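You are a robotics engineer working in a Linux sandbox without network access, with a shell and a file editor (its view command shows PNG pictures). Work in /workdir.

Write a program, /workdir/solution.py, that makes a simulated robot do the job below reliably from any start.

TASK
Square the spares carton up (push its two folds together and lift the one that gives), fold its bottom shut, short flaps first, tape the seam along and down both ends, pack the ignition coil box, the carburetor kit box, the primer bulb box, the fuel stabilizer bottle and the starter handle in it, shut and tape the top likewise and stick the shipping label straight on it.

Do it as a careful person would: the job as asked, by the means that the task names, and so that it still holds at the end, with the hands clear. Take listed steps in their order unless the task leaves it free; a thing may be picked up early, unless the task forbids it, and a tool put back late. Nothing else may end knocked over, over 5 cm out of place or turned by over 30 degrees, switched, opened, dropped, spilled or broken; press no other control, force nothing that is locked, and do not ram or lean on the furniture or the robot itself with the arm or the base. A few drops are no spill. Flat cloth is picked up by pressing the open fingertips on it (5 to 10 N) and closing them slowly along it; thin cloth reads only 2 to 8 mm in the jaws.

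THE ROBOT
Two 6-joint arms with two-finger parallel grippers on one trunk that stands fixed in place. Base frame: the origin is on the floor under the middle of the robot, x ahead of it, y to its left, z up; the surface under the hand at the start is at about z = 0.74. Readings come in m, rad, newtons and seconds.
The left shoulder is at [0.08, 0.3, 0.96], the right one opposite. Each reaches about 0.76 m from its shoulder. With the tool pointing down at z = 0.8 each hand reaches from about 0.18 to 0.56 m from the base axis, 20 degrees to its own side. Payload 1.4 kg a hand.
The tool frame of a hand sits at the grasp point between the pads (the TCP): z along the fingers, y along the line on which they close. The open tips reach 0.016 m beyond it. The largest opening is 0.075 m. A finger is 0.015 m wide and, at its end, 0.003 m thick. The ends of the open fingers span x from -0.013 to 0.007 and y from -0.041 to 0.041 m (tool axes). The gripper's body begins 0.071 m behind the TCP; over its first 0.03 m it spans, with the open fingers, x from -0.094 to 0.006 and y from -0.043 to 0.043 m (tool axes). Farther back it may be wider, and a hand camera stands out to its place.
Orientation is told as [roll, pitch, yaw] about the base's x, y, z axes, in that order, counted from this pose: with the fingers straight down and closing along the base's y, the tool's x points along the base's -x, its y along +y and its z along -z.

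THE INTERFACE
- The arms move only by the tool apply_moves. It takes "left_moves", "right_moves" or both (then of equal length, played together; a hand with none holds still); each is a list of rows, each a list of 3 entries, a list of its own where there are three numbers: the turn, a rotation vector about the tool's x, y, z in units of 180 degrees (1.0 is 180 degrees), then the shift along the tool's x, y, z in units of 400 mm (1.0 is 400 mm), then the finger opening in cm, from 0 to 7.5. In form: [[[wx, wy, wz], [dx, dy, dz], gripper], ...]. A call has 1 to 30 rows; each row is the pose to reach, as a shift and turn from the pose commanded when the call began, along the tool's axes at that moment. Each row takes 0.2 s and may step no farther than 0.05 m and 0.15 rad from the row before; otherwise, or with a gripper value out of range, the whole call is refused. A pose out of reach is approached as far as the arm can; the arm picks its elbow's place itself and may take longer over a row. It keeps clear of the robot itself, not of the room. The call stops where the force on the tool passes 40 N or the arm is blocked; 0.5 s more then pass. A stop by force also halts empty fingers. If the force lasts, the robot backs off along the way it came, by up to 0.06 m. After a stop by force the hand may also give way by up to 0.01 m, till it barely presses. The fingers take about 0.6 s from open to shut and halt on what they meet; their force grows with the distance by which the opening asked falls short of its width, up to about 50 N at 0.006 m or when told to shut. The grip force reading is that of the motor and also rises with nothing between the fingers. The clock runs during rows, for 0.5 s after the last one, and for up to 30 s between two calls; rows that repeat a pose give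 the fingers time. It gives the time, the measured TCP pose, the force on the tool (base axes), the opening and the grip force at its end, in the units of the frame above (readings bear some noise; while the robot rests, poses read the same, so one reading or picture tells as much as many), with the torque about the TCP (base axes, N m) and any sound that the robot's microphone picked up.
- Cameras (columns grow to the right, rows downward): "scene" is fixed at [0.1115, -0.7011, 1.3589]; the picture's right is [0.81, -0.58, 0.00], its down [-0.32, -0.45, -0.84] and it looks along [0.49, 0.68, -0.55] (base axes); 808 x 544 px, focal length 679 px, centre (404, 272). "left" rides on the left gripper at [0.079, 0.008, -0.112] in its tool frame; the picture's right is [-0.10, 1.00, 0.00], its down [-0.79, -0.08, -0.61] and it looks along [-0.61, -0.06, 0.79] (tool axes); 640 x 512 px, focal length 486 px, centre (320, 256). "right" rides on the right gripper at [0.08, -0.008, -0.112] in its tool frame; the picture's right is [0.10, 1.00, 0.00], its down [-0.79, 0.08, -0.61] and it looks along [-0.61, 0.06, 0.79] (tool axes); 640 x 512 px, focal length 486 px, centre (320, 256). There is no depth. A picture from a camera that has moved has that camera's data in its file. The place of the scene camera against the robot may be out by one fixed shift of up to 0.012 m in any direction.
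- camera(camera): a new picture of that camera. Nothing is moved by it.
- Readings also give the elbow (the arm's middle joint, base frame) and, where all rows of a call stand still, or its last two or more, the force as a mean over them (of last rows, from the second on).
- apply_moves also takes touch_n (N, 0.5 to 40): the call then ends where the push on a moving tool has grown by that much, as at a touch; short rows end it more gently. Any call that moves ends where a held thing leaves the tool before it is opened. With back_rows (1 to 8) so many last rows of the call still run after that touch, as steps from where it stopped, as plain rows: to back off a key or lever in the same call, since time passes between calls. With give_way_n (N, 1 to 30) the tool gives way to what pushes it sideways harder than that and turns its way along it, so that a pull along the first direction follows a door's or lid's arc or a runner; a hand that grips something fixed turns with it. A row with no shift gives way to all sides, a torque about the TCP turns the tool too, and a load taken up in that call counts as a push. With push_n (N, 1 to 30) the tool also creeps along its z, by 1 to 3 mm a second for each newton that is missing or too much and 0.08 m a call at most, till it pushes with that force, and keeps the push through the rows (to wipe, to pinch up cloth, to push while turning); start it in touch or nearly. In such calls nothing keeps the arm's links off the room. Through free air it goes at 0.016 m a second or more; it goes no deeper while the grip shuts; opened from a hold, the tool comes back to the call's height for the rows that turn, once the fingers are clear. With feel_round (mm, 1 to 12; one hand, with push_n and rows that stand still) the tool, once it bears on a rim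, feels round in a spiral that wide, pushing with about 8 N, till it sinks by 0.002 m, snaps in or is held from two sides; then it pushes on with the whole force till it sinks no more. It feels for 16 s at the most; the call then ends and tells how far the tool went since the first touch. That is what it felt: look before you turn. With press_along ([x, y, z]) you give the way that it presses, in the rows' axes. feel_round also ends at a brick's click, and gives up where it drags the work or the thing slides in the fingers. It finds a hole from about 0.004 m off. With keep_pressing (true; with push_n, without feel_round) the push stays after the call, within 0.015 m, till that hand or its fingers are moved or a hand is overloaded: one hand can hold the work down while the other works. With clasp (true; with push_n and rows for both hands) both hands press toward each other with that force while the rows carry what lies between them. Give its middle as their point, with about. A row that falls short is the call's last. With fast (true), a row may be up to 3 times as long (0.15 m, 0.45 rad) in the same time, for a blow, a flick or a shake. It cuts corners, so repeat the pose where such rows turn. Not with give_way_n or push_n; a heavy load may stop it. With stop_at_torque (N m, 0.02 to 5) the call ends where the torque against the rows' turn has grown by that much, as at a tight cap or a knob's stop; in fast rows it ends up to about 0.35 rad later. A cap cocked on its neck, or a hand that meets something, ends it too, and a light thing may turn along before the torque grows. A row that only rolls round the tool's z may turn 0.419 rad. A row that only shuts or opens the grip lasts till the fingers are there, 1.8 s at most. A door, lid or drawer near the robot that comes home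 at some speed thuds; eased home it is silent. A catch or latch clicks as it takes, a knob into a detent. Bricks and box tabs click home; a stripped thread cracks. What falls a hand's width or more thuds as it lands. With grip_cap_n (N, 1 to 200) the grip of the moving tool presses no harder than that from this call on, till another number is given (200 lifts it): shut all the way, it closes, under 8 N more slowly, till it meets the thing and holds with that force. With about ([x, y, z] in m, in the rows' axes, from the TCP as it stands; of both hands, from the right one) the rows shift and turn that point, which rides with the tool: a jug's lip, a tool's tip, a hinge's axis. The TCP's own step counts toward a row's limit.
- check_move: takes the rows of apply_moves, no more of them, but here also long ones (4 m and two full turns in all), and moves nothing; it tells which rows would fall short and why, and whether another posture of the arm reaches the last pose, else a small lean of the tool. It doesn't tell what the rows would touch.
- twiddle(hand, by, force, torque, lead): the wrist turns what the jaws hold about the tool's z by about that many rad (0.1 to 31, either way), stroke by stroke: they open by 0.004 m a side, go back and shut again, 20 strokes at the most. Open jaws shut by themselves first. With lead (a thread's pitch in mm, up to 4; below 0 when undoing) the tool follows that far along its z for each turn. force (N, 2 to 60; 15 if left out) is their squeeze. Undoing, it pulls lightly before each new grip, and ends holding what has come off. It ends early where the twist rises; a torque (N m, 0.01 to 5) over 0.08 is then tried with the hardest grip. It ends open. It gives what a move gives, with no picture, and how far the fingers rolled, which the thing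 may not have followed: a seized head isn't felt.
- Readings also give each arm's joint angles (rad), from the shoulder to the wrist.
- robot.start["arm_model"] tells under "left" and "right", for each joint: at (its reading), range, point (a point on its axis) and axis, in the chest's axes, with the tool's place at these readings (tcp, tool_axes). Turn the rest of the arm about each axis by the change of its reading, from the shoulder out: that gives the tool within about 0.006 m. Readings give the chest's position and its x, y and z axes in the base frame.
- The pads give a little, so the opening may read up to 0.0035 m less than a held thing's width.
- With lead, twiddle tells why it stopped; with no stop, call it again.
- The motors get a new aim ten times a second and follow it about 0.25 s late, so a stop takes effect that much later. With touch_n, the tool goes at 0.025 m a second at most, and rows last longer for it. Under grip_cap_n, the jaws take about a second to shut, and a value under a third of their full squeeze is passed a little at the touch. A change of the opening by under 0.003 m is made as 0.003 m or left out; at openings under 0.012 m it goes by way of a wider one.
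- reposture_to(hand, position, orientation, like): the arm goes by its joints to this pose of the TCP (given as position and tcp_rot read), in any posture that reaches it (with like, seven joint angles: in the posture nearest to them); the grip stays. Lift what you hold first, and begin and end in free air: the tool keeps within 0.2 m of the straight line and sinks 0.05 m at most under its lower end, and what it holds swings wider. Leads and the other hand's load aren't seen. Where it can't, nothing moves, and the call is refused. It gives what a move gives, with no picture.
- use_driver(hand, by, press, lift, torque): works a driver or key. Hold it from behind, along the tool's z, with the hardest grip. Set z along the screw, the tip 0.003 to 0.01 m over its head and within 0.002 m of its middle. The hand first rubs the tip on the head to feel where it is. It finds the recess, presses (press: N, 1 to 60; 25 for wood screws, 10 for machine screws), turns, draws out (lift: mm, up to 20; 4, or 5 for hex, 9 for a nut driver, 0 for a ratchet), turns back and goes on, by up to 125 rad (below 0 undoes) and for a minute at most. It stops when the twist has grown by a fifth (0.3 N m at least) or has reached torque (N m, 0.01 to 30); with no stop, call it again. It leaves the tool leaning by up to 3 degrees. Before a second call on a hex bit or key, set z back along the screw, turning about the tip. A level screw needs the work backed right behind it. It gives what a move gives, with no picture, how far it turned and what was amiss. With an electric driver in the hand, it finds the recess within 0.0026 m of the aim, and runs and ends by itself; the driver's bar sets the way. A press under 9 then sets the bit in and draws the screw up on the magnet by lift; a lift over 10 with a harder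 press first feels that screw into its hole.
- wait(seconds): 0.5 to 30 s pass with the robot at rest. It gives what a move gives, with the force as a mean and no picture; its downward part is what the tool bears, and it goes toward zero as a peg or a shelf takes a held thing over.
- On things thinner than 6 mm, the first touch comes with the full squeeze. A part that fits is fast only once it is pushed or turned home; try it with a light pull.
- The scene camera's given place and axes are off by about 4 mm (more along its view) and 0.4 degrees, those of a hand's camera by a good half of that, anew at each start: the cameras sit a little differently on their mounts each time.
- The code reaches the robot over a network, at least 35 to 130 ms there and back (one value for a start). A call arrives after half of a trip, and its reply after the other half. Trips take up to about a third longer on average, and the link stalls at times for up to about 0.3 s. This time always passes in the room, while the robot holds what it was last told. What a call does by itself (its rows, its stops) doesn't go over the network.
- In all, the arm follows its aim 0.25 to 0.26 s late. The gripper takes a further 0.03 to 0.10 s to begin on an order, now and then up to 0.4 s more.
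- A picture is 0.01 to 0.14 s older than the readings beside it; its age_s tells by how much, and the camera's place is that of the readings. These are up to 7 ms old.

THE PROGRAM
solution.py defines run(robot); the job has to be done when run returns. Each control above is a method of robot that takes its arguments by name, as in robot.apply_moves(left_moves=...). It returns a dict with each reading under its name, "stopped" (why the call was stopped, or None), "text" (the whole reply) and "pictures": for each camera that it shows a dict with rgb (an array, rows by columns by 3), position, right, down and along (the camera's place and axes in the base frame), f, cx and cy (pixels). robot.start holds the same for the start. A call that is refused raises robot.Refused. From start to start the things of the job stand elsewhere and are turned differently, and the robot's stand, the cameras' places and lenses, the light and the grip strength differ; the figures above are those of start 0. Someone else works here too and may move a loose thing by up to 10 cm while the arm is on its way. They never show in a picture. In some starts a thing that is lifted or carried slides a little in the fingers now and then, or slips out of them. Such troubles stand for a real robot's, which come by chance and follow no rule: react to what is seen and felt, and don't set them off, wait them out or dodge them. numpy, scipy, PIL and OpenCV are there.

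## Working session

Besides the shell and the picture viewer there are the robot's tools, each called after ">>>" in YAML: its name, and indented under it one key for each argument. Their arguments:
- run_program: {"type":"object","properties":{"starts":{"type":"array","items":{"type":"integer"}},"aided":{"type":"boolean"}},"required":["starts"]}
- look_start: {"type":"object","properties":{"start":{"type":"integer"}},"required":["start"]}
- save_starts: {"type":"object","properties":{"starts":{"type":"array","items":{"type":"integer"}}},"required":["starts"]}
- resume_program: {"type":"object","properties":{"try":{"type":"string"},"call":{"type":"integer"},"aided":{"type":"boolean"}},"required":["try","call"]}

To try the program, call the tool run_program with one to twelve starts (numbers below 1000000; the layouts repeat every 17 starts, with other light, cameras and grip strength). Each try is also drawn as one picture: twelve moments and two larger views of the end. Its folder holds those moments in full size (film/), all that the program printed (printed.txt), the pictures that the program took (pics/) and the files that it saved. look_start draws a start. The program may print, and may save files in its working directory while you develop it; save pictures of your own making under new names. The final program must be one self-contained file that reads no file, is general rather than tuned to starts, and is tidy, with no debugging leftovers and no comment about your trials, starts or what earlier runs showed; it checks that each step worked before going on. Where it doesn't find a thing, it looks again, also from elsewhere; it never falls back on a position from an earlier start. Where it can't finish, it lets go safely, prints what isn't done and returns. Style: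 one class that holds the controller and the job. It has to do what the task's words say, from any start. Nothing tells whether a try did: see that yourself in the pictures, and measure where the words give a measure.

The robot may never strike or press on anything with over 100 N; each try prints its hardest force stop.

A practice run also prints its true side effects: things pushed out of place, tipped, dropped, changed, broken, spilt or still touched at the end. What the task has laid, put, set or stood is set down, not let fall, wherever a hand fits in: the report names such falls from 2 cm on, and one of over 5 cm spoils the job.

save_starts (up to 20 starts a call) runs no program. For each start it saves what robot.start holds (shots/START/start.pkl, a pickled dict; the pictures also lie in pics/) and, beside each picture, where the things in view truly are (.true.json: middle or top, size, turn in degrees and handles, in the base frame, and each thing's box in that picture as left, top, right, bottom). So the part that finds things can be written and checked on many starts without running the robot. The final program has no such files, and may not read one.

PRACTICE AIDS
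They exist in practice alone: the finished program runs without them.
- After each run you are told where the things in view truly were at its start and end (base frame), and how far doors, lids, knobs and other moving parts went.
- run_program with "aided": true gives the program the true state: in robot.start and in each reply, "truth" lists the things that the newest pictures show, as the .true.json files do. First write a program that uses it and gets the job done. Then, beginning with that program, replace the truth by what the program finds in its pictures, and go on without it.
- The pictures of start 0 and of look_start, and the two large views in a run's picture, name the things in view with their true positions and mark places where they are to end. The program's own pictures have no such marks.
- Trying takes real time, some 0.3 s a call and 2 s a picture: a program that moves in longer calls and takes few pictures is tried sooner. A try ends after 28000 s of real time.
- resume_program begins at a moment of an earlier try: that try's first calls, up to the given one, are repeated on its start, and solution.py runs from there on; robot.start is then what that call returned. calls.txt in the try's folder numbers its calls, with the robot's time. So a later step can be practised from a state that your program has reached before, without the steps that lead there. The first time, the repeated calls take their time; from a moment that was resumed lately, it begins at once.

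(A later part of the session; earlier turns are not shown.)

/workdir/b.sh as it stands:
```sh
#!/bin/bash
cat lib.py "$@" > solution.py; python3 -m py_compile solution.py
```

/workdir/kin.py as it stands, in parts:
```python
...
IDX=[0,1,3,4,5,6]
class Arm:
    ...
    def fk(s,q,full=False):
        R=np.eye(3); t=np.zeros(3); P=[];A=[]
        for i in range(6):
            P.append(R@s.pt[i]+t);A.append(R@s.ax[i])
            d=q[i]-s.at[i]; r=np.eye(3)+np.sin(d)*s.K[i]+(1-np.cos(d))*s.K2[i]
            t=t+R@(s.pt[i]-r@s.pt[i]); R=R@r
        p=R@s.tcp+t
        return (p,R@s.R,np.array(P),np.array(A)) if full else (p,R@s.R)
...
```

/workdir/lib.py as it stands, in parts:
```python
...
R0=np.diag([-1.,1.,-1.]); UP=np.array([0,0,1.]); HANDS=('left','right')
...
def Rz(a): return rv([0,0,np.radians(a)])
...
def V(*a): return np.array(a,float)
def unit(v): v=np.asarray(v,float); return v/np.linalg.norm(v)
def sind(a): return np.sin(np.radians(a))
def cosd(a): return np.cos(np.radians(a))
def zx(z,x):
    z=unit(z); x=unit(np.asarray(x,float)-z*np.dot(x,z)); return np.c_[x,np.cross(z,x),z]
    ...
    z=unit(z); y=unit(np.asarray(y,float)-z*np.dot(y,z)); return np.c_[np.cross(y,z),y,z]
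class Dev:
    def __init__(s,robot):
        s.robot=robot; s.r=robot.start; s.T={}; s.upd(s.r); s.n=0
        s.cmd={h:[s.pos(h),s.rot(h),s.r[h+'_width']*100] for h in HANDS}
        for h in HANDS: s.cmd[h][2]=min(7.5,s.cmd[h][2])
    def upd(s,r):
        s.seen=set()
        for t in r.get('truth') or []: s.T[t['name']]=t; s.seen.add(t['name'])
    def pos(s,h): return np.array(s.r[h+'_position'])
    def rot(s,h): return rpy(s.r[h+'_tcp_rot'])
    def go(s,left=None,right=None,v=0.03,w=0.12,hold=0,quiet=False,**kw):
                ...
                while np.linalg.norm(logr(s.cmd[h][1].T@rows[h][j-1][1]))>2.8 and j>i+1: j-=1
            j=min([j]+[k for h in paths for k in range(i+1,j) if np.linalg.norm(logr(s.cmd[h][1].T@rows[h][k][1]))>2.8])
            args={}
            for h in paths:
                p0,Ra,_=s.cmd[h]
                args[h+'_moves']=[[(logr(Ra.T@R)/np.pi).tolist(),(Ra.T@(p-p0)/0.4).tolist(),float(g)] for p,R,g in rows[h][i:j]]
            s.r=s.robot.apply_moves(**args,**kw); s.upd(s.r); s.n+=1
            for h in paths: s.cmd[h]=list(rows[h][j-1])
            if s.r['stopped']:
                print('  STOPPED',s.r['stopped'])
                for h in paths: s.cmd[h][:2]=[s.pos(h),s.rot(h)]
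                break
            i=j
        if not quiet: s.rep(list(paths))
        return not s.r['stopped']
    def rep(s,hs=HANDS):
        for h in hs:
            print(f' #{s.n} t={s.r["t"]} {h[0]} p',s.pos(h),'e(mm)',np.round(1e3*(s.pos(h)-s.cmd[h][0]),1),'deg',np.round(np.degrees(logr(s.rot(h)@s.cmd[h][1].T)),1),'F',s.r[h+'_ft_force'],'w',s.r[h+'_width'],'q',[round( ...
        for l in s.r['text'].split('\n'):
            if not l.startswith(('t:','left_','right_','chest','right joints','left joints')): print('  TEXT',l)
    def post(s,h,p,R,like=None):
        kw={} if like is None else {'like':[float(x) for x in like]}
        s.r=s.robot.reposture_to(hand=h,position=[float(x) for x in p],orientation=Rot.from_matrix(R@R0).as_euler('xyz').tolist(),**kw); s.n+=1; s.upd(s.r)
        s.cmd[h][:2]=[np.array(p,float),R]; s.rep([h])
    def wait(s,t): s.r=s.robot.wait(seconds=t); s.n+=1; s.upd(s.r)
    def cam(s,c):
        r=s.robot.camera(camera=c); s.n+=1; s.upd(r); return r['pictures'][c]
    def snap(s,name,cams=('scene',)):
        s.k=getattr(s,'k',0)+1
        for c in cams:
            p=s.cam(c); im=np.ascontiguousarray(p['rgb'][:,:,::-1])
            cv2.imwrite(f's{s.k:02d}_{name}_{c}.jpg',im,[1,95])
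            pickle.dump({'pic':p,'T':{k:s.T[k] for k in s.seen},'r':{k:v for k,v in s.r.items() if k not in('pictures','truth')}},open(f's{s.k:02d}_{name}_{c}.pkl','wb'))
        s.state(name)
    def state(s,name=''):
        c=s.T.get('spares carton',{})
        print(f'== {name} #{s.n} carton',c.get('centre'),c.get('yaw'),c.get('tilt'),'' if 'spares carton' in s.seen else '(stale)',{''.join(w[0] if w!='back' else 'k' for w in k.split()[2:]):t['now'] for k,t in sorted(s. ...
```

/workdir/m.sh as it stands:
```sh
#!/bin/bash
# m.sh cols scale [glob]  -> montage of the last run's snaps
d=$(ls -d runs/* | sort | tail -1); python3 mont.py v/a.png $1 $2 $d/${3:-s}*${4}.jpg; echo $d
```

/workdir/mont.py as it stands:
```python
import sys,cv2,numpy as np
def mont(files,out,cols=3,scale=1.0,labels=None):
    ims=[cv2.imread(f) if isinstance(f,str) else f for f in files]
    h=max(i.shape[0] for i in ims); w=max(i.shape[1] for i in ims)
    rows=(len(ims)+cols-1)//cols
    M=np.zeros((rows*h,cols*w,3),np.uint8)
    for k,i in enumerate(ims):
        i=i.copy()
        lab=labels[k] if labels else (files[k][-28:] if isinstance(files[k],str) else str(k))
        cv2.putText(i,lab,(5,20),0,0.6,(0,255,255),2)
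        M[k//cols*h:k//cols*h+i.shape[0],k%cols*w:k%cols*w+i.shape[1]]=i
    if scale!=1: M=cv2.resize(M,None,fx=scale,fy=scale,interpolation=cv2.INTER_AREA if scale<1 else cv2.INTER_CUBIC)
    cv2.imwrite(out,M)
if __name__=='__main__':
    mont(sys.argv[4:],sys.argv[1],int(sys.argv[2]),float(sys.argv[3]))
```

```bash
cd /workdir; head -16 runs/004*/printed.txt | cut -c1-200; ./m.sh 3 0.7 's0[123]'
```

```text
 #1 t=2.4 l p [0.3233 0.2536 0.816 ] e(mm) [1.5 1.  4.7] deg [ 0.6 -0.6 -0.4] F [-0.4, -0.4, 1.4] w 0.0 q [-0.27, 0.41, 2.27, 0.48, 0.79, -0.04]
 #1 t=2.4 r p [ 0.4234 -0.1546  0.8134] e(mm) [-0.4  1.9  2.1] deg [-0.6 -0.7 -0. ] F [-2.3, -0.5, 1.2] w 0.0 q [0.1, 0.88, 1.43, 0.96, 0.81, -0.2]
 #2 t=3.4 l p [0.3242 0.2536 0.7746] e(mm) [2.4 1.  3.3] deg [ 0.6 -0.4 -0.3] F [0.1, 0.1, -0.1] w 0.0 q [-0.27, 0.56, 2.28, 0.33, 0.79, -0.04]
 #2 t=3.4 r p [ 0.4244 -0.1562  0.7772] e(mm) [0.6 0.3 5.9] deg [-0.5 -0.3 -0. ] F [-1.3, 0.1, 1.0] w 0.0 q [0.09, 0.97, 1.43, 0.88, 0.81, -0.21]
== pre #5 carton [0.357, 0.124, 0.742] -76.0 0  {'ktf': 0.0, 'kw': 178.0, 'fbf': 0.0, 'lbf': 0.0, 'ltf': 0.0, 'lw': 2.0, 'rbf': -0.0, 'rw': 2.0}
 #6 t=4.5 l p [0.3225 0.2529 0.7633] e(mm) [0.7 0.3 2. ] deg [ 0.5  0.1 -0.4] F [0.8, 0.8, -0.6] w 0.0 q [-0.27, 0.6, 2.28, 0.29, 0.79, -0.04]
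 #6 t=4.5 r p [ 0.4234 -0.1542  0.7749] e(mm) [-0.4  2.3 13.6] deg [ 0.5  0.1 -0.2] F [-1.6, 0.3, 3.3] w 0.0 q [0.09, 0.98, 1.43, 0.88, 0.79, -0.21]
 #7 t=5.5 l p [0.3221 0.2528 0.7534] e(mm) [0.3 0.2 2.1] deg [ 0.5  0.1 -0.4] F [-0.5, 0.0, 0.7] w 0.0 q [-0.27, 0.64, 2.28, 0.25, 0.79, -0.04]
 #7 t=5.5 r p [ 0.4242 -0.1513  0.7742] e(mm) [ 0.4  5.2 22.9] deg [ 1.5  0.4 -0.5] F [-1.3, 0.9, 7.3] w 0.0 q [0.09, 0.99, 1.43, 0.87, 0.77, -0.2]
 #8 t=6.5 l p [0.322  0.2528 0.753 ] e(mm) [0.2 0.2 7.7] deg [-0.5  0.  -0. ] F [-1.6, 1.9, 4.5] w 0.0 q [-0.28, 0.65, 2.28, 0.25, 0.78, -0.04]
 #8 t=6.5 r p [ 0.4253 -0.1494  0.7743] e(mm) [ 1.5  7.1 29. ] deg [ 2.1  0.8 -1. ] F [-1.7, 1.2, 9.4] w 0.0 q [0.1, 1.0, 1.42, 0.87, 0.76, -0.19]
 #9 t=8.4 l p [0.3276 0.246  0.7533] e(mm) [1.6 9.9 6. ] deg [-0.4  1.   1.7] F [-1.3, 8.6, 7.6] w 0.0 q [-0.25, 0.64, 2.29, 0.2, 0.78, 0.03]
 #9 t=8.4 r p [ 0.4278 -0.1353  0.7714] e(mm) [ 9.8 -2.1 24.1] deg [ 1.9  0.  -1.8] F [2.3, -2.3, 10.9] w 0.0 q [0.13, 0.99, 1.45, 0.8, 0.76, -0.13]
== touch #12 carton [0.357, 0.124, 0.742] -76.0 0  {'ktf': 0.0, 'kw': 178.0, 'fbf': 0.0, 'lbf': 0.0, 'ltf': 0.0, 'lw': 2.0, 'rbf': -0.0, 'rw': 2.0}
 #13 t=9.8 r p [ 0.4242 -0.1243  0.7709] e(mm) [ 8.6 -0.8 21.6] deg [ 1.7  0.1 -1.5] F [0.4, 0.0, 3.8] w 0.0 q [0.15, 0.98, 1.47, 0.76, 0.76, -0.09]
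== push #15 carton [0.357, 0.124, 0.742] -76.0 0  {'kbf': 0.0, 'ktf': 0.0, 'kw': 178.0, 'lbf': 0.0, 'ltf': 0.0, 'lw': 2.0, 'rbf': -0.0, 'rw': 2.0}
runs/004_start3
```

View /workdir/v/a.png

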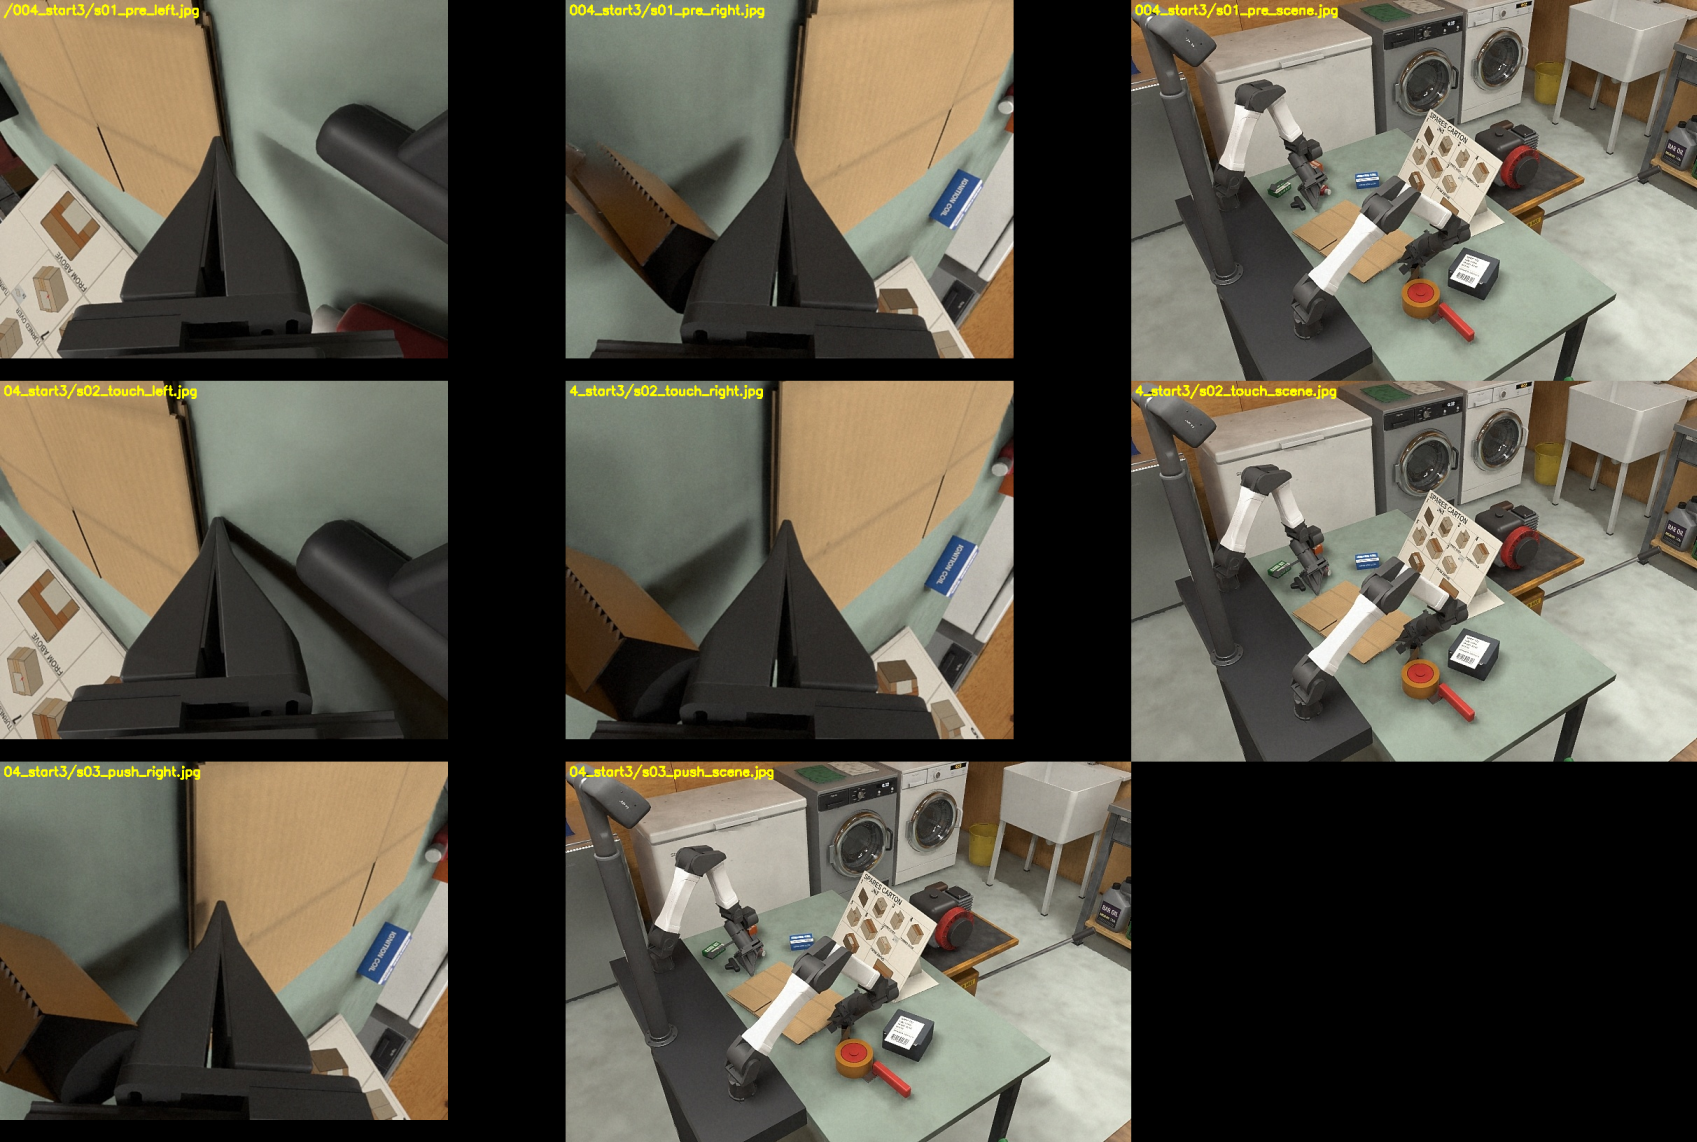

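```bash
cd /workdir; cat > e2.py <<'E'
def run(robot):
    d=Dev(robot)
    c=d.T['spares carton']; o=V(*c['centre'][:2],0.74); C=Rz(c['yaw']); ex,ey=C[:,0],C[:,1]
    def tool(dirn,phi): return zx(dirn*cosd(phi)-UP*sind(phi),-ey)
    def at(tip,R,g=0): return (tip-0.016*R[:,2]+0.003*R[:,0],R,g)
    A=o-0.107*ex; B=o+0.105*ex
    Rl=tool(ex,60); Rr=tool(-ex,60)
    d.go(left=at(A-0.015*ex+0.06*UP,Rl),right=at(B+0.172*ex+0.06*UP,Rr))
    d.go(left=at(A-0.015*ex+0.02*UP,Rl),right=at(B+0.172*ex+0.02*UP,Rr))
    d.go(left=at(A-0.015*ex-0.012*UP,Rl),right=at(B+0.172*ex-0.012*UP,Rr),v=0.005)
    zl=d.pos('left')[2]+0.016*Rl[2,2]-0.74; zr=d.pos('right')[2]+0.016*Rr[2,2]-0.74
    print(zl,zr)
    A=A+UP*zl; B=B+UP*zr
    d.go(left=[at(A-0.015*ex,Rl),at(A+0.008*ex,Rl)],right=[at(B+0.172*ex,Rr),at(B+0.145*ex,Rr)],v=0.004)
    d.snap('touch',['scene','left','right'])
    def arc(th,r=0.135): return at(B+r*(ex*cosd(th)+UP*sind(th)),tool(-ex,max(35,60-th)))
    d.go(right=at(B+0.135*ex,Rr),v=0.004); d.snap('push',['scene','right'])
    for a,b in ((0,12),(12,30),(30,60),(60,90)):
        d.go(right=[arc(t) for t in np.arange(a+2,b+1,2)],v=0.01); d.snap(f'th{b}',['scene'])
    d.go(right=[arc(t) for t in np.arange(88,50,-4)],v=0.01); d.snap('back',['scene'])
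    d.wait(5); d.state()
E
./b.sh e2.py
```

```text
(no output)
```

>>> run_program:
  starts: [14]
  aided: true

```text
start 14: the program ran to its end; ended at 30 s after 21 calls; force stops 0; side effects: none; picture: runs/005_start14/film.png
truly, at the start (base frame, m): spares carton middle [0.348, 0.061, 0.742], turned -63.0 degrees; ignition coil box middle [0.609, 0.107, 0.758], turned 85.0 degrees; spares carton inside top [0.31, 0.042, 0.818], turned -63.0 degrees; carburetor kit box middle [0.344, 0.293, 0.752], turned 163.0 degrees; primer bulb box middle [0.666, 0.382, 0.756], turned 68.0 degrees; fuel stabilizer bottle middle [0.376, 0.403, 0.753], turned 108.0 degrees; starter handle middle [0.453, 0.293, 0.75], turned 99.0 degrees; shipping label middle [0.657, -0.356, 0.815], turned -82.0 degrees; spares carton front bottom flap middle [0.271, 0.022, 0.742], turned to 0.0 degrees (shut 90.0, open 0.0); spares carton left bottom flap middle [0.261, 0.051, 0.748], turned to 0.0 degrees (shut 90.0, open 0.0); spares carton back bottom flap middle [0.338, -0.112, 0.751], turned to 0.0 degrees (shut 90.0, open 0.0); spares carton left wall middle [0.334, 0.088, 0.748], turned to 2.0 degrees (shut 90.0, open 0.0); spares carton back wall middle [0.415, -0.073, 0.751], turned to 178.0 degrees (shut 90.0, open 0.0); spares carton left top flap middle [0.408, 0.125, 0.748], turned to 0.0 degrees (shut 90.0, open 0.0); spares carton front top flap middle [0.425, 0.1, 0.742], turned to 0.0 degrees (shut 90.0, open 0.0); spares carton back top flap middle [0.492, -0.034, 0.751], turned to 0.0 degrees (shut 90.0, open 0.0)
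truly, at the end (base frame, m): spares carton middle [0.348, 0.061, 0.742], turned -63.0 degrees; ignition coil box middle [0.609, 0.107, 0.758], turned 85.0 degrees; spares carton inside top [0.31, 0.042, 0.818], turned -63.0 degrees; carburetor kit box middle [0.344, 0.293, 0.752], turned 163.0 degrees; primer bulb box middle [0.666, 0.382, 0.756], turned 68.0 degrees; fuel stabilizer bottle middle [0.376, 0.403, 0.753], turned 108.0 degrees; starter handle middle [0.453, 0.293, 0.75], turned 99.0 degrees; shipping label middle [0.657, -0.356, 0.815], turned -82.0 degrees; spares carton left wall middle [0.334, 0.088, 0.748], turned to 2.0 degrees (shut 90.0, open 0.0); spares carton left bottom flap middle [0.261, 0.051, 0.748], turned to 0.0 degrees (shut 90.0, open 0.0); spares carton right wall middle [0.429, -0.1, 0.744], turned to 2.0 degrees (shut 90.0, open 0.0); spares carton left top flap middle [0.408, 0.125, 0.748], turned to 0.0 degrees (shut 90.0, open 0.0); spares carton back wall middle [0.415, -0.073, 0.751], turned to 178.0 degrees (shut 90.0, open 0.0); spares carton front bottom flap middle [0.271, 0.022, 0.742], turned to 0.0 degrees (shut 90.0, open 0.0); spares carton right top flap middle [0.502, -0.063, 0.744], turned to -0.0 degrees (shut 90.0, open 0.0); spares carton front top flap middle [0.425, 0.1, 0.742], turned to 0.0 degrees (shut 90.0, open 0.0)
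truly, parts that move: spares carton front bottom flap turns from 90 (shut) to 0 (open) degrees: 0 at the start, 0 to 0 on the way, 0 at the end; spares carton left bottom flap turns from 90 (shut) to 0 (open) degrees: 0 at the start, 0 to 0 on the way, 0 at the end; spares carton back bottom flap turns from 90 (shut) to 0 (open) degrees: 0 at the start, 0 to 0 on the way, 0 at the end; spares carton left wall turns from 90 (shut) to 0 (open) degrees: 2 at the start, 2 to 2 on the way, 2 at the end; spares carton back wall turns from 90 (shut) to 0 (open) degrees: 178 at the start, 178 to 178 on the way, 178 at the end; spares carton left top flap turns from 90 (shut) to 0 (open) degrees: 0 at the start, 0 to 0 on the way, 0 at the end; spares carton front top flap turns from 90 (shut) to 0 (open) degrees: 0 at the start, 0 to 0 on the way, 0 at the end; spares carton back top flap turns from 90 (shut) to 0 (open) degrees: 0 at the start, 0 to 0 on the way, 0 at the end
 0.7862] e(mm) [-4.2  0.7 21.6] deg [-0.4  0.4 -0.4] F [-1.1, 0.2, 0.2] w 0.0 q [0.21, 0.25, 2.59, -0.04, 1.16, 0.74]
 #4 t=8.3 r p [ 0.4595 -0.1744  0.7674] e(mm) [-3.  -4.2  5.7] deg [-0.7  1.1  0.2] F [1.1, 0.0, 0.1] w 0.0 q [0.15, 1.16, 0.99, 1.19, 1.08, -0.37]
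== touch #7 carton [0.348, 0.061, 0.742] -63.0 0  {'kbf': 0.0, 'kw': 178.0, 'fbf': 0.0, 'lbf': 0.0, 'ltf': 0.0, 'lw': 2.0, 'rbf': -0.0, 'rw': 2.0}
 #8 t=9.8 r p [ 0.4554 -0.1662  0.7671] e(mm) [-2.5 -4.9  5.4] deg [-0.6  1.   0.1] F [1.4, 0.0, -0.6] w 0.0 q [0.17, 1.14, 1.03, 1.16, 1.08, -0.35]
== push #10 carton [0.348, 0.061, 0.742] -63.0 0  {'kbf': 0.0, 'ktf': 0.0, 'kw': 178.0, 'lbf': 0.0, 'ltf': 0.0, 'lw': 2.0, 'rbf': -0.0, 'rw': 2.0}
 #11 t=11.8 r p [ 0.4584 -0.1606  0.8044] e(mm) [ 0.6  0.5 16.6] deg [-0.6 -0.8 -0. ] F [0.0, 0.6, 0.4] w 0.0 q [0.13, 1.19, 0.85, 1.38, 0.9, -0.45]
== th12 #12 carton [0.348, 0.061, 0.742] -63.0 0  {'ktf': 0.0, 'kw': 178.0, 'fbf': 0.0, 'lbf': 0.0, 'ltf': 0.0, 'lw': 2.0, 'rbf': -0.0, 'rw': 2.0}
 #13 t=13.6 r p [ 0.456  -0.1572  0.8156] e(mm) [ 4.  -7.4 -8.9] deg [-5.7 -3.8 -0.2] F [3.1, 0.5, -0.7] w 0.0 q [0.1, 1.26, 0.73, 1.52, 0.8, -0.52]
  TEXT right hand out of reach, approached as far as the arm can: row 5 (row 5: joint 4 at its end (1 is at the shoulder); short by 0.006 m and 0.052 rad)
== th30 #14 carton [0.348, 0.061, 0.742] -63.0 0  {'ktf': 0.0, 'kw': 178.0, 'fbf': 0.0, 'lbf': 0.0, 'ltf': 0.0, 'lw': 2.0, 'rbf': -0.0, 'rw': 2.0}
 #15 t=17.3 r p [ 0.428  -0.1131  0.8524] e(mm) [ -1.6  -7.4 -21.5] deg [-5.3 -1.9 -0.3] F [1.7, -0.2, -0.1] w 0.0 q [0.2, 1.07, 0.97, 1.41, 0.75, -0.39]
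== th60 #16 carton [0.348, 0.061, 0.742] -63.0 0  {'kbf': 0.0, 'kw': 178.0, 'fbf': 0.0, 'lbf': 0.0, 'ltf': 0.0, 'lw': 2.0, 'rbf': -0.0, 'rw': 2.0}
 #17 t=21.1 r p [ 0.3975 -0.052   0.8647] e(mm) [ -1.4  -6.4 -27.3] deg [-5.5 -2.2 -0.3] F [2.1, -0.2, -0.3] w 0.0 q [0.35, 0.93, 1.18, 1.19, 0.72, -0.18]
== th90 #18 carton [0.348, 0.061, 0.742] -63.0 0  {'kbf': 0.0, 'kw': 178.0, 'fbf': 0.0, 'ftf': 0.0, 'lbf': 0.0, 'ltf': 0.0, 'lw': 2.0, 'rw': 2.0}
 #19 t=23.8 r p [ 0.4365 -0.1216  0.8565] e(mm) [-0.2 -1.9 -6.9] deg [-4.3 -3.2 -0.7] F [-3.2, 0.6, -0.8] w 0.0 q [0.17, 1.08, 0.93, 1.44, 0.74, -0.43]
== back #20 carton [0.348, 0.061, 0.742] -63.0 0  {'kw': 178.0, 'fbf': 0.0, 'ftf': 0.0, 'lbf': 0.0, 'ltf': 0.0, 'lw': 2.0, 'rbf': -0.0, 'rw': 2.0}
==  #21 carton [0.348, 0.061, 0.742] -63.0 0  {'kw': 178.0, 'fbf': 0.0, 'ftf': 0.0, 'lbf': 0.0, 'ltf': 0.0, 'lw': 2.0, 'rbf': -0.0, 'rw': 2.0}
```

```bash
cd /workdir; ./m.sh 4 0.6
```

```text
runs/005_start14
```

View /workdir/v/a.png

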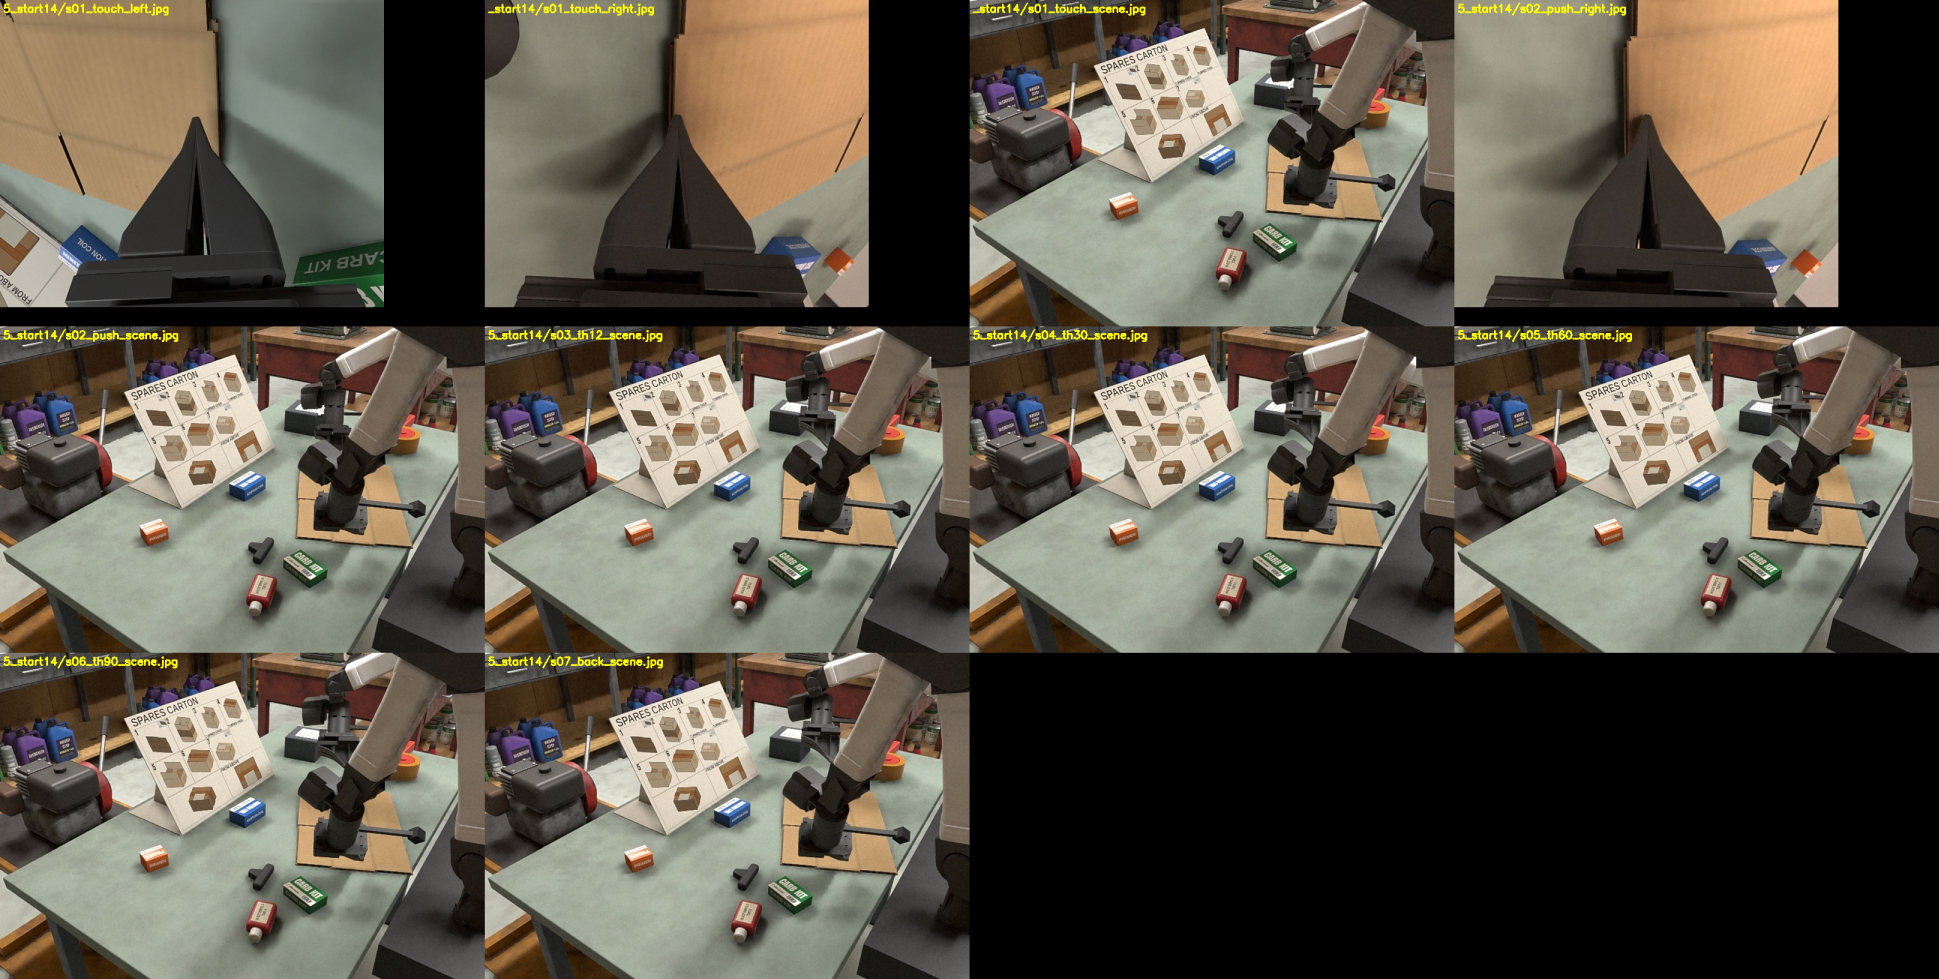

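```bash
cd /workdir; head -12 runs/005*/printed.txt | cut -c1-220
```

```text
 #1 t=2.8 l p [0.2905 0.1769 0.8157] e(mm) [4.2 1.4 1.8] deg [ 0.8 -0.5 -0.1] F [0.5, -0.9, 0.0] w 0.0 q [0.13, 0.1, 2.58, 0.14, 1.16, 0.67]
 #1 t=2.8 r p [ 0.4748 -0.1941  0.8167] e(mm) [0.1 0.2 2.8] deg [-0.6 -0.6 -0.3] F [-4.2, 0.4, 0.3] w 0.0 q [0.11, 1.12, 0.85, 1.36, 1.09, -0.41]
 #2 t=3.8 l p [0.2904 0.1762 0.7768] e(mm) [4.1 0.7 2.9] deg [ 0.8 -0.5 -0.1] F [0.1, 0.1, 1.6] w 0.0 q [0.14, 0.27, 2.62, -0.07, 1.16, 0.67]
 #2 t=3.8 r p [ 0.4757 -0.1942  0.7808] e(mm) [1.  0.1 6.9] deg [-0.6 -0.6 -0.3] F [-1.2, 0.0, 1.9] w 0.0 q [0.11, 1.18, 0.89, 1.27, 1.09, -0.41]
 #3 t=5.1 l p [0.2889 0.1761 0.7646] e(mm) [ 2.6  0.6 22.7] deg [ 0.4 -0.7 -0. ] F [-0.3, 0.1, 0.4] w 0.0 q [0.13, 0.33, 2.64, -0.15, 1.16, 0.67]
 #3 t=5.1 r p [ 0.475  -0.1947  0.7617] e(mm) [ 0.3 -0.4 19.8] deg [-0.5 -0.  -0.3] F [2.1, 0.0, 0.1] w 0.0 q [0.11, 1.22, 0.89, 1.24, 1.09, -0.41]
  TEXT left hand out of reach, approached as far as the arm can: row 4 (row 4: the arm would meet the robot's body; short by 0.007 m and 0.0 rad)
0.010743593539448981 0.007843593539449079
 #4 t=8.3 l p [0.2925 0.1557 0.7862] e(mm) [-4.2  0.7 21.6] deg [-0.4  0.4 -0.4] F [-1.1, 0.2, 0.2] w 0.0 q [0.21, 0.25, 2.59, -0.04, 1.16, 0.74]
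 #4 t=8.3 r p [ 0.4595 -0.1744  0.7674] e(mm) [-3.  -4.2  5.7] deg [-0.7  1.1  0.2] F [1.1, 0.0, 0.1] w 0.0 q [0.15, 1.16, 0.99, 1.19, 1.08, -0.37]
== touch #7 carton [0.348, 0.061, 0.742] -63.0 0  {'kbf': 0.0, 'kw': 178.0, 'fbf': 0.0, 'lbf': 0.0, 'ltf': 0.0, 'lw': 2.0, 'rbf': -0.0, 'rw': 2.0}
 #8 t=9.8 r p [ 0.4554 -0.1662  0.7671] e(mm) [-2.5 -4.9  5.4] deg [-0.6  1.   0.1] F [1.4, 0.0, -0.6] w 0.0 q [0.17, 1.14, 1.03, 1.16, 1.08, -0.35]
```

```bash
cd /workdir; cat > geo.py <<'E'
import numpy as np,cv2,pickle,json
def shot(s,c='scene'): return pickle.load(open(f'/workdir/shots/{s}/start.pkl','rb'))['pictures'][c]
def proj(p,X):
    X=np.atleast_2d(X)-p['position']; z=X@p['along']
    return np.c_[p['cx']+p['f']*(X@p['right'])/z,p['cy']+p['f']*(X@p['down'])/z]
def ray(p,u,v): return p['along']+(u-p['cx'])/p['f']*p['right']+(v-p['cy'])/p['f']*p['down']
def onz(p,u,v,z):
    r=ray(p,u,v); return p['position']+r*(z-p['position'][2])/r[2]
def ortho(p,z,x0=-0.3,x1=1.0,y0=-0.9,y1=0.9,res=0.002):
    xs=np.arange(x1,x0,-res); ys=np.arange(y1,y0,-res)
    X=np.stack(np.broadcast_arrays(xs[:,None],ys[None,:],z),-1).reshape(-1,3)
    uv=proj(p,X).reshape(len(xs),len(ys),2).astype('f4'); uv[((X-p['position'])@p['along']).reshape(len(xs),len(ys))<0.01]=-9
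    return cv2.remap(np.ascontiguousarray(p['rgb'][:,:,::-1]),uv[...,0],uv[...,1],cv2.INTER_LINEAR)
def grid(im,x1=1.0,y1=0.9,res=0.002,step=0.1):
    im=im.copy()
    for x in np.arange(-1,1.5,step):
        r=int(round((x1-x)/res)); cv2.line(im,(0,r),(im.shape[1],r),(255,255,0),1); cv2.putText(im,f'{x:.2f}',(0,r-2),0,0.4,(0,255,255),1)
    for y in np.arange(-1,1.5,step):
        c=int(round((y1-y)/res)); cv2.line(im,(c,0),(c,im.shape[0]),(255,255,0),1); cv2.putText(im,f'{y:.2f}',(c+1,im.shape[0]-4),0,0.4,(0,255,255),1)
    return im
E
python3 -c "
from geo import *; from mont import mont
g=lambda i:(255*(i/255.)**0.6).astype('uint8')
mont([grid(g(ortho(shot(s),z))) for s,z in((10,0.893),(6,0.893),(10,0.74),(6,0.74))],'v/a.png',2)
"
```

```text
(no output)
```

View /workdir/v/a.png

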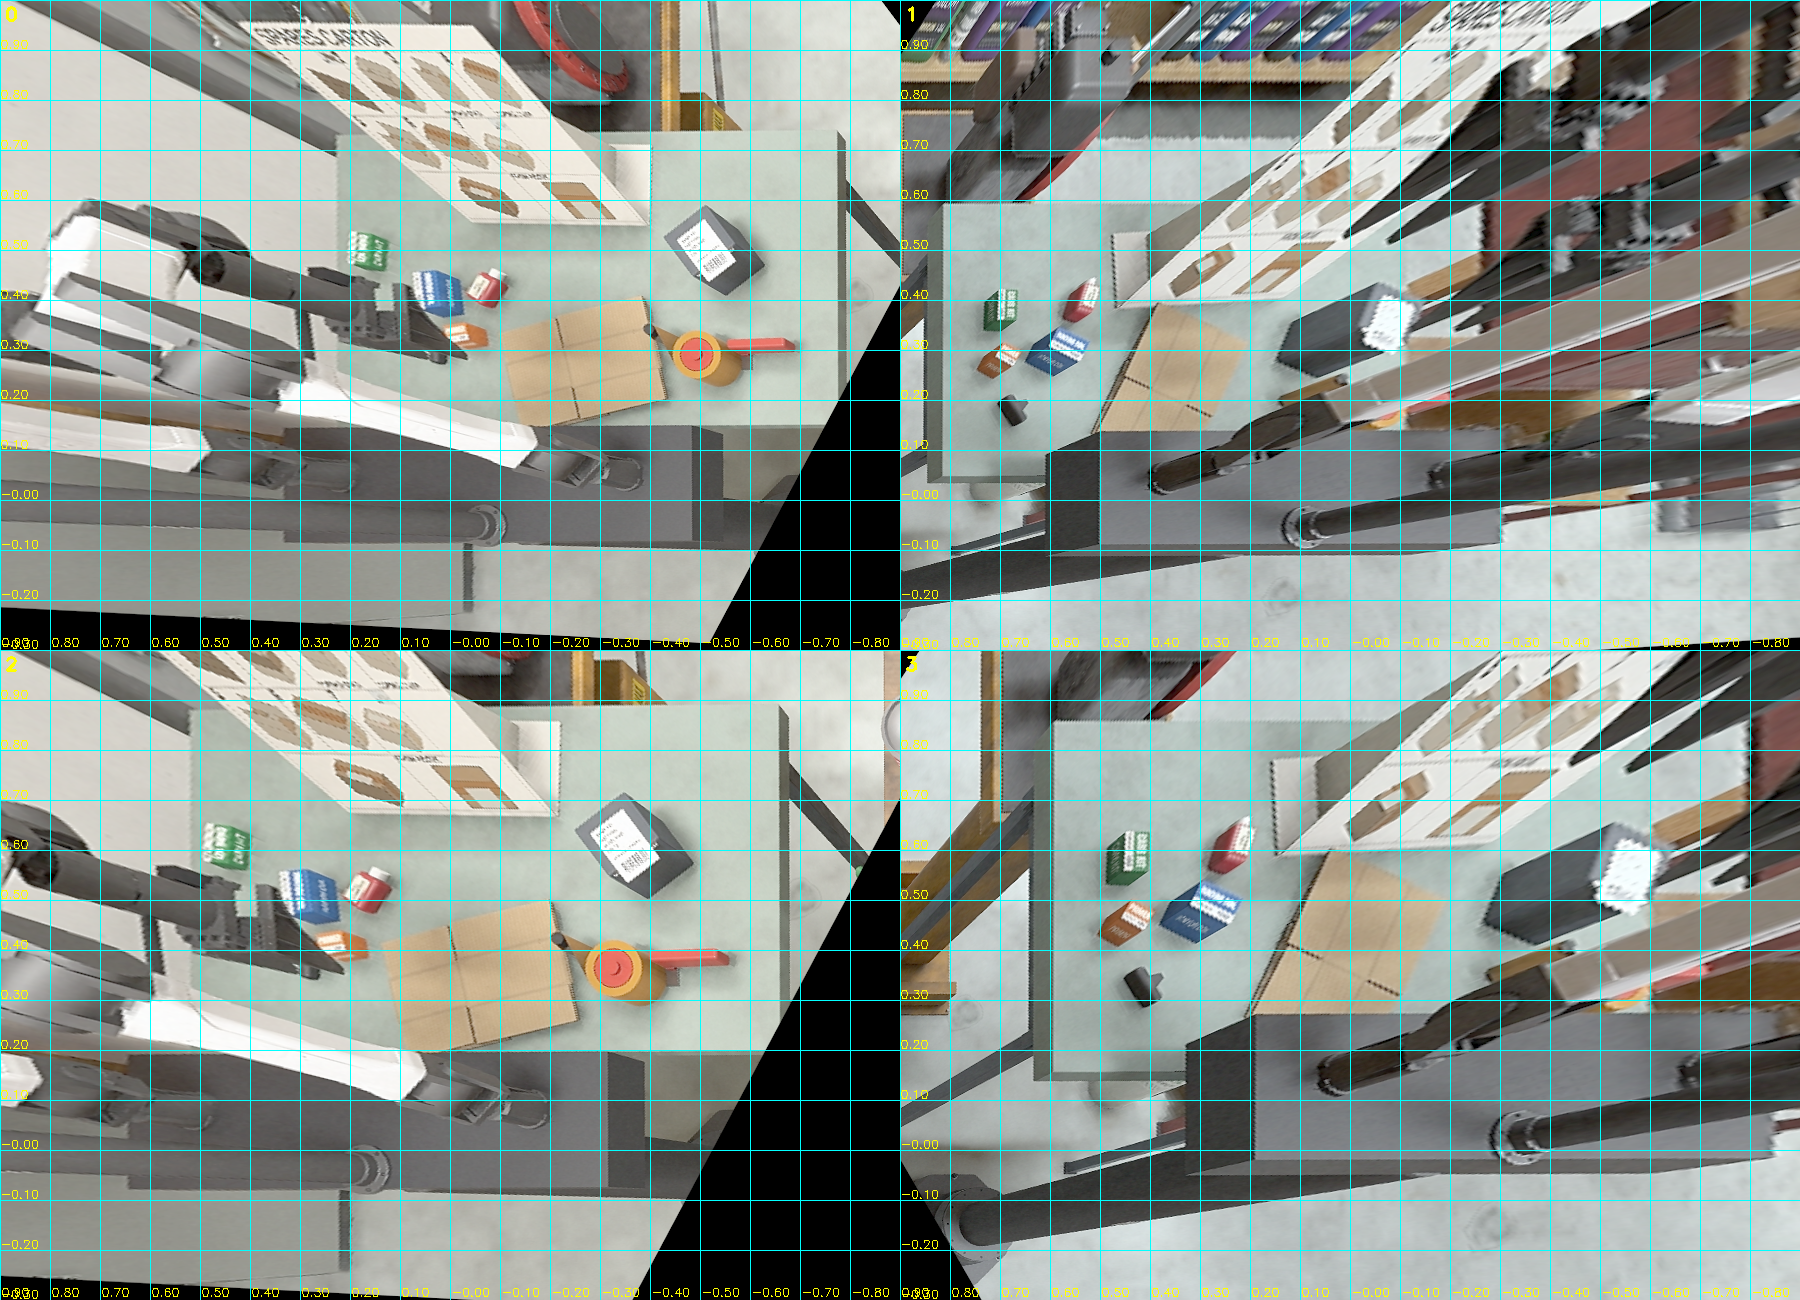

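```bash
cd /workdir
sed -n '/^IDX/,$p' kin.py > /tmp/arm.txt; python3 - <<'E'
s=open('/workdir/lib.py').read()
s=s.replace("class Dev:",open('/tmp/arm.txt').read()+"class Dev:")
s=s.replace("        for h in HANDS: s.cmd[h][2]=min(7.5,s.cmd[h][2])\n","        for h in HANDS: s.cmd[h][2]=min(7.5,s.cmd[h][2])\n        if 'arm_model' in s.r: s.arm={h:Arm(s.r['arm_model'][h],np.array(s.r['chest position'])) for h in HANDS}\n        else: s.arm=ARMS()\n")
s=s.replace("""            if s.r['stopped']:
""","""            if 'out of reach' in s.r['text']: s.r['stopped']='reach'
            if s.r['stopped']:
""")
s=s.replace("    def rep(s,","    def q(s,h): return np.array(s.r[h+'_joint angles'])[IDX]\n    def rep(s,")
import pickle
d=pickle.load(open('/workdir/shots/0/start.pkl','rb'))
s=s.replace("class Dev:",f"def ARMS():\n    m={d['arm_model']!r}\n    return {{h:Arm(m[h],V(0,0,0.96)) for h in HANDS}}\nclass Dev:")
open('/workdir/lib.py','w').write(s)
E
cat > e3.py <<'E'
CAMP={'left':V(.079,.008,-.112),'right':V(.08,-.008,-.112)}
CAMA={'left':V(-.61,-.06,.79),'right':V(-.61,.06,.79)}
def run(robot):
    d=Dev(robot); rng=np.random.default_rng(1)
    c=d.T['spares carton']; o=V(*c['centre'][:2],0.74); C=Rz(c['yaw']); mid=o+0.075*C[:,0]
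    park={'left':V(.3,.42,.98),'right':V(.3,-.42,.98)}
    d.go(left=(park['left'],R0),right=(park['right'],R0),v=.045)
    d.snap('park',['scene','left','right'])
    for h in HANDS:
        a=d.arm[h]; L=[]
        while len(L)<14:
            q=rng.uniform([-1,-.3,.6,-.8,.4,-1.9],[1.3,1.1,2.6,1.45,2.7,1.9]); p,R,P,A=a.fk(q,True)
            cp=p+R@CAMP[h]; v=mid-cp; look=R@unit(CAMA[h]+V(.12,0,.09))
            if p[2]<.86 or cp[2]<.98 or p[0]>.52 or min(p[0],cp[0],P[3][0],P[4][0])<.2 or P[3][2]<.9 or P[3][0]>.58 or cp[0]>.58 or abs(p[1])>.3 or np.linalg.norm(v)<.3 or unit(v)@look<.985 or P[3][1]*(1 if h=='left' else -1)<-.1: continue
            L.append(q)
        q=d.q(h)
        while L:
            k=int(np.argmin([np.abs(x-q).sum() for x in L])); t=L.pop(k)
            n=int(np.abs(t-q).max()/.1)+1
            d.go(**{h:[a.fk(q+(t-q)*(i+1)/n) for i in range(n)]},v=.049,w=.149,quiet=True); q=t; d.rep([h])
            d.snap('cal',[h])
        d.post(h,park[h],R0)
    for k in range(3):
        d.go(right=(V(.35,-.35,.92),R0)); d.post('right',V(.35,-.35,.92),R0); d.go(right=(V(.3,-.4,.96),R0))
E
./b.sh e3.py
```

```text
(no output)
```

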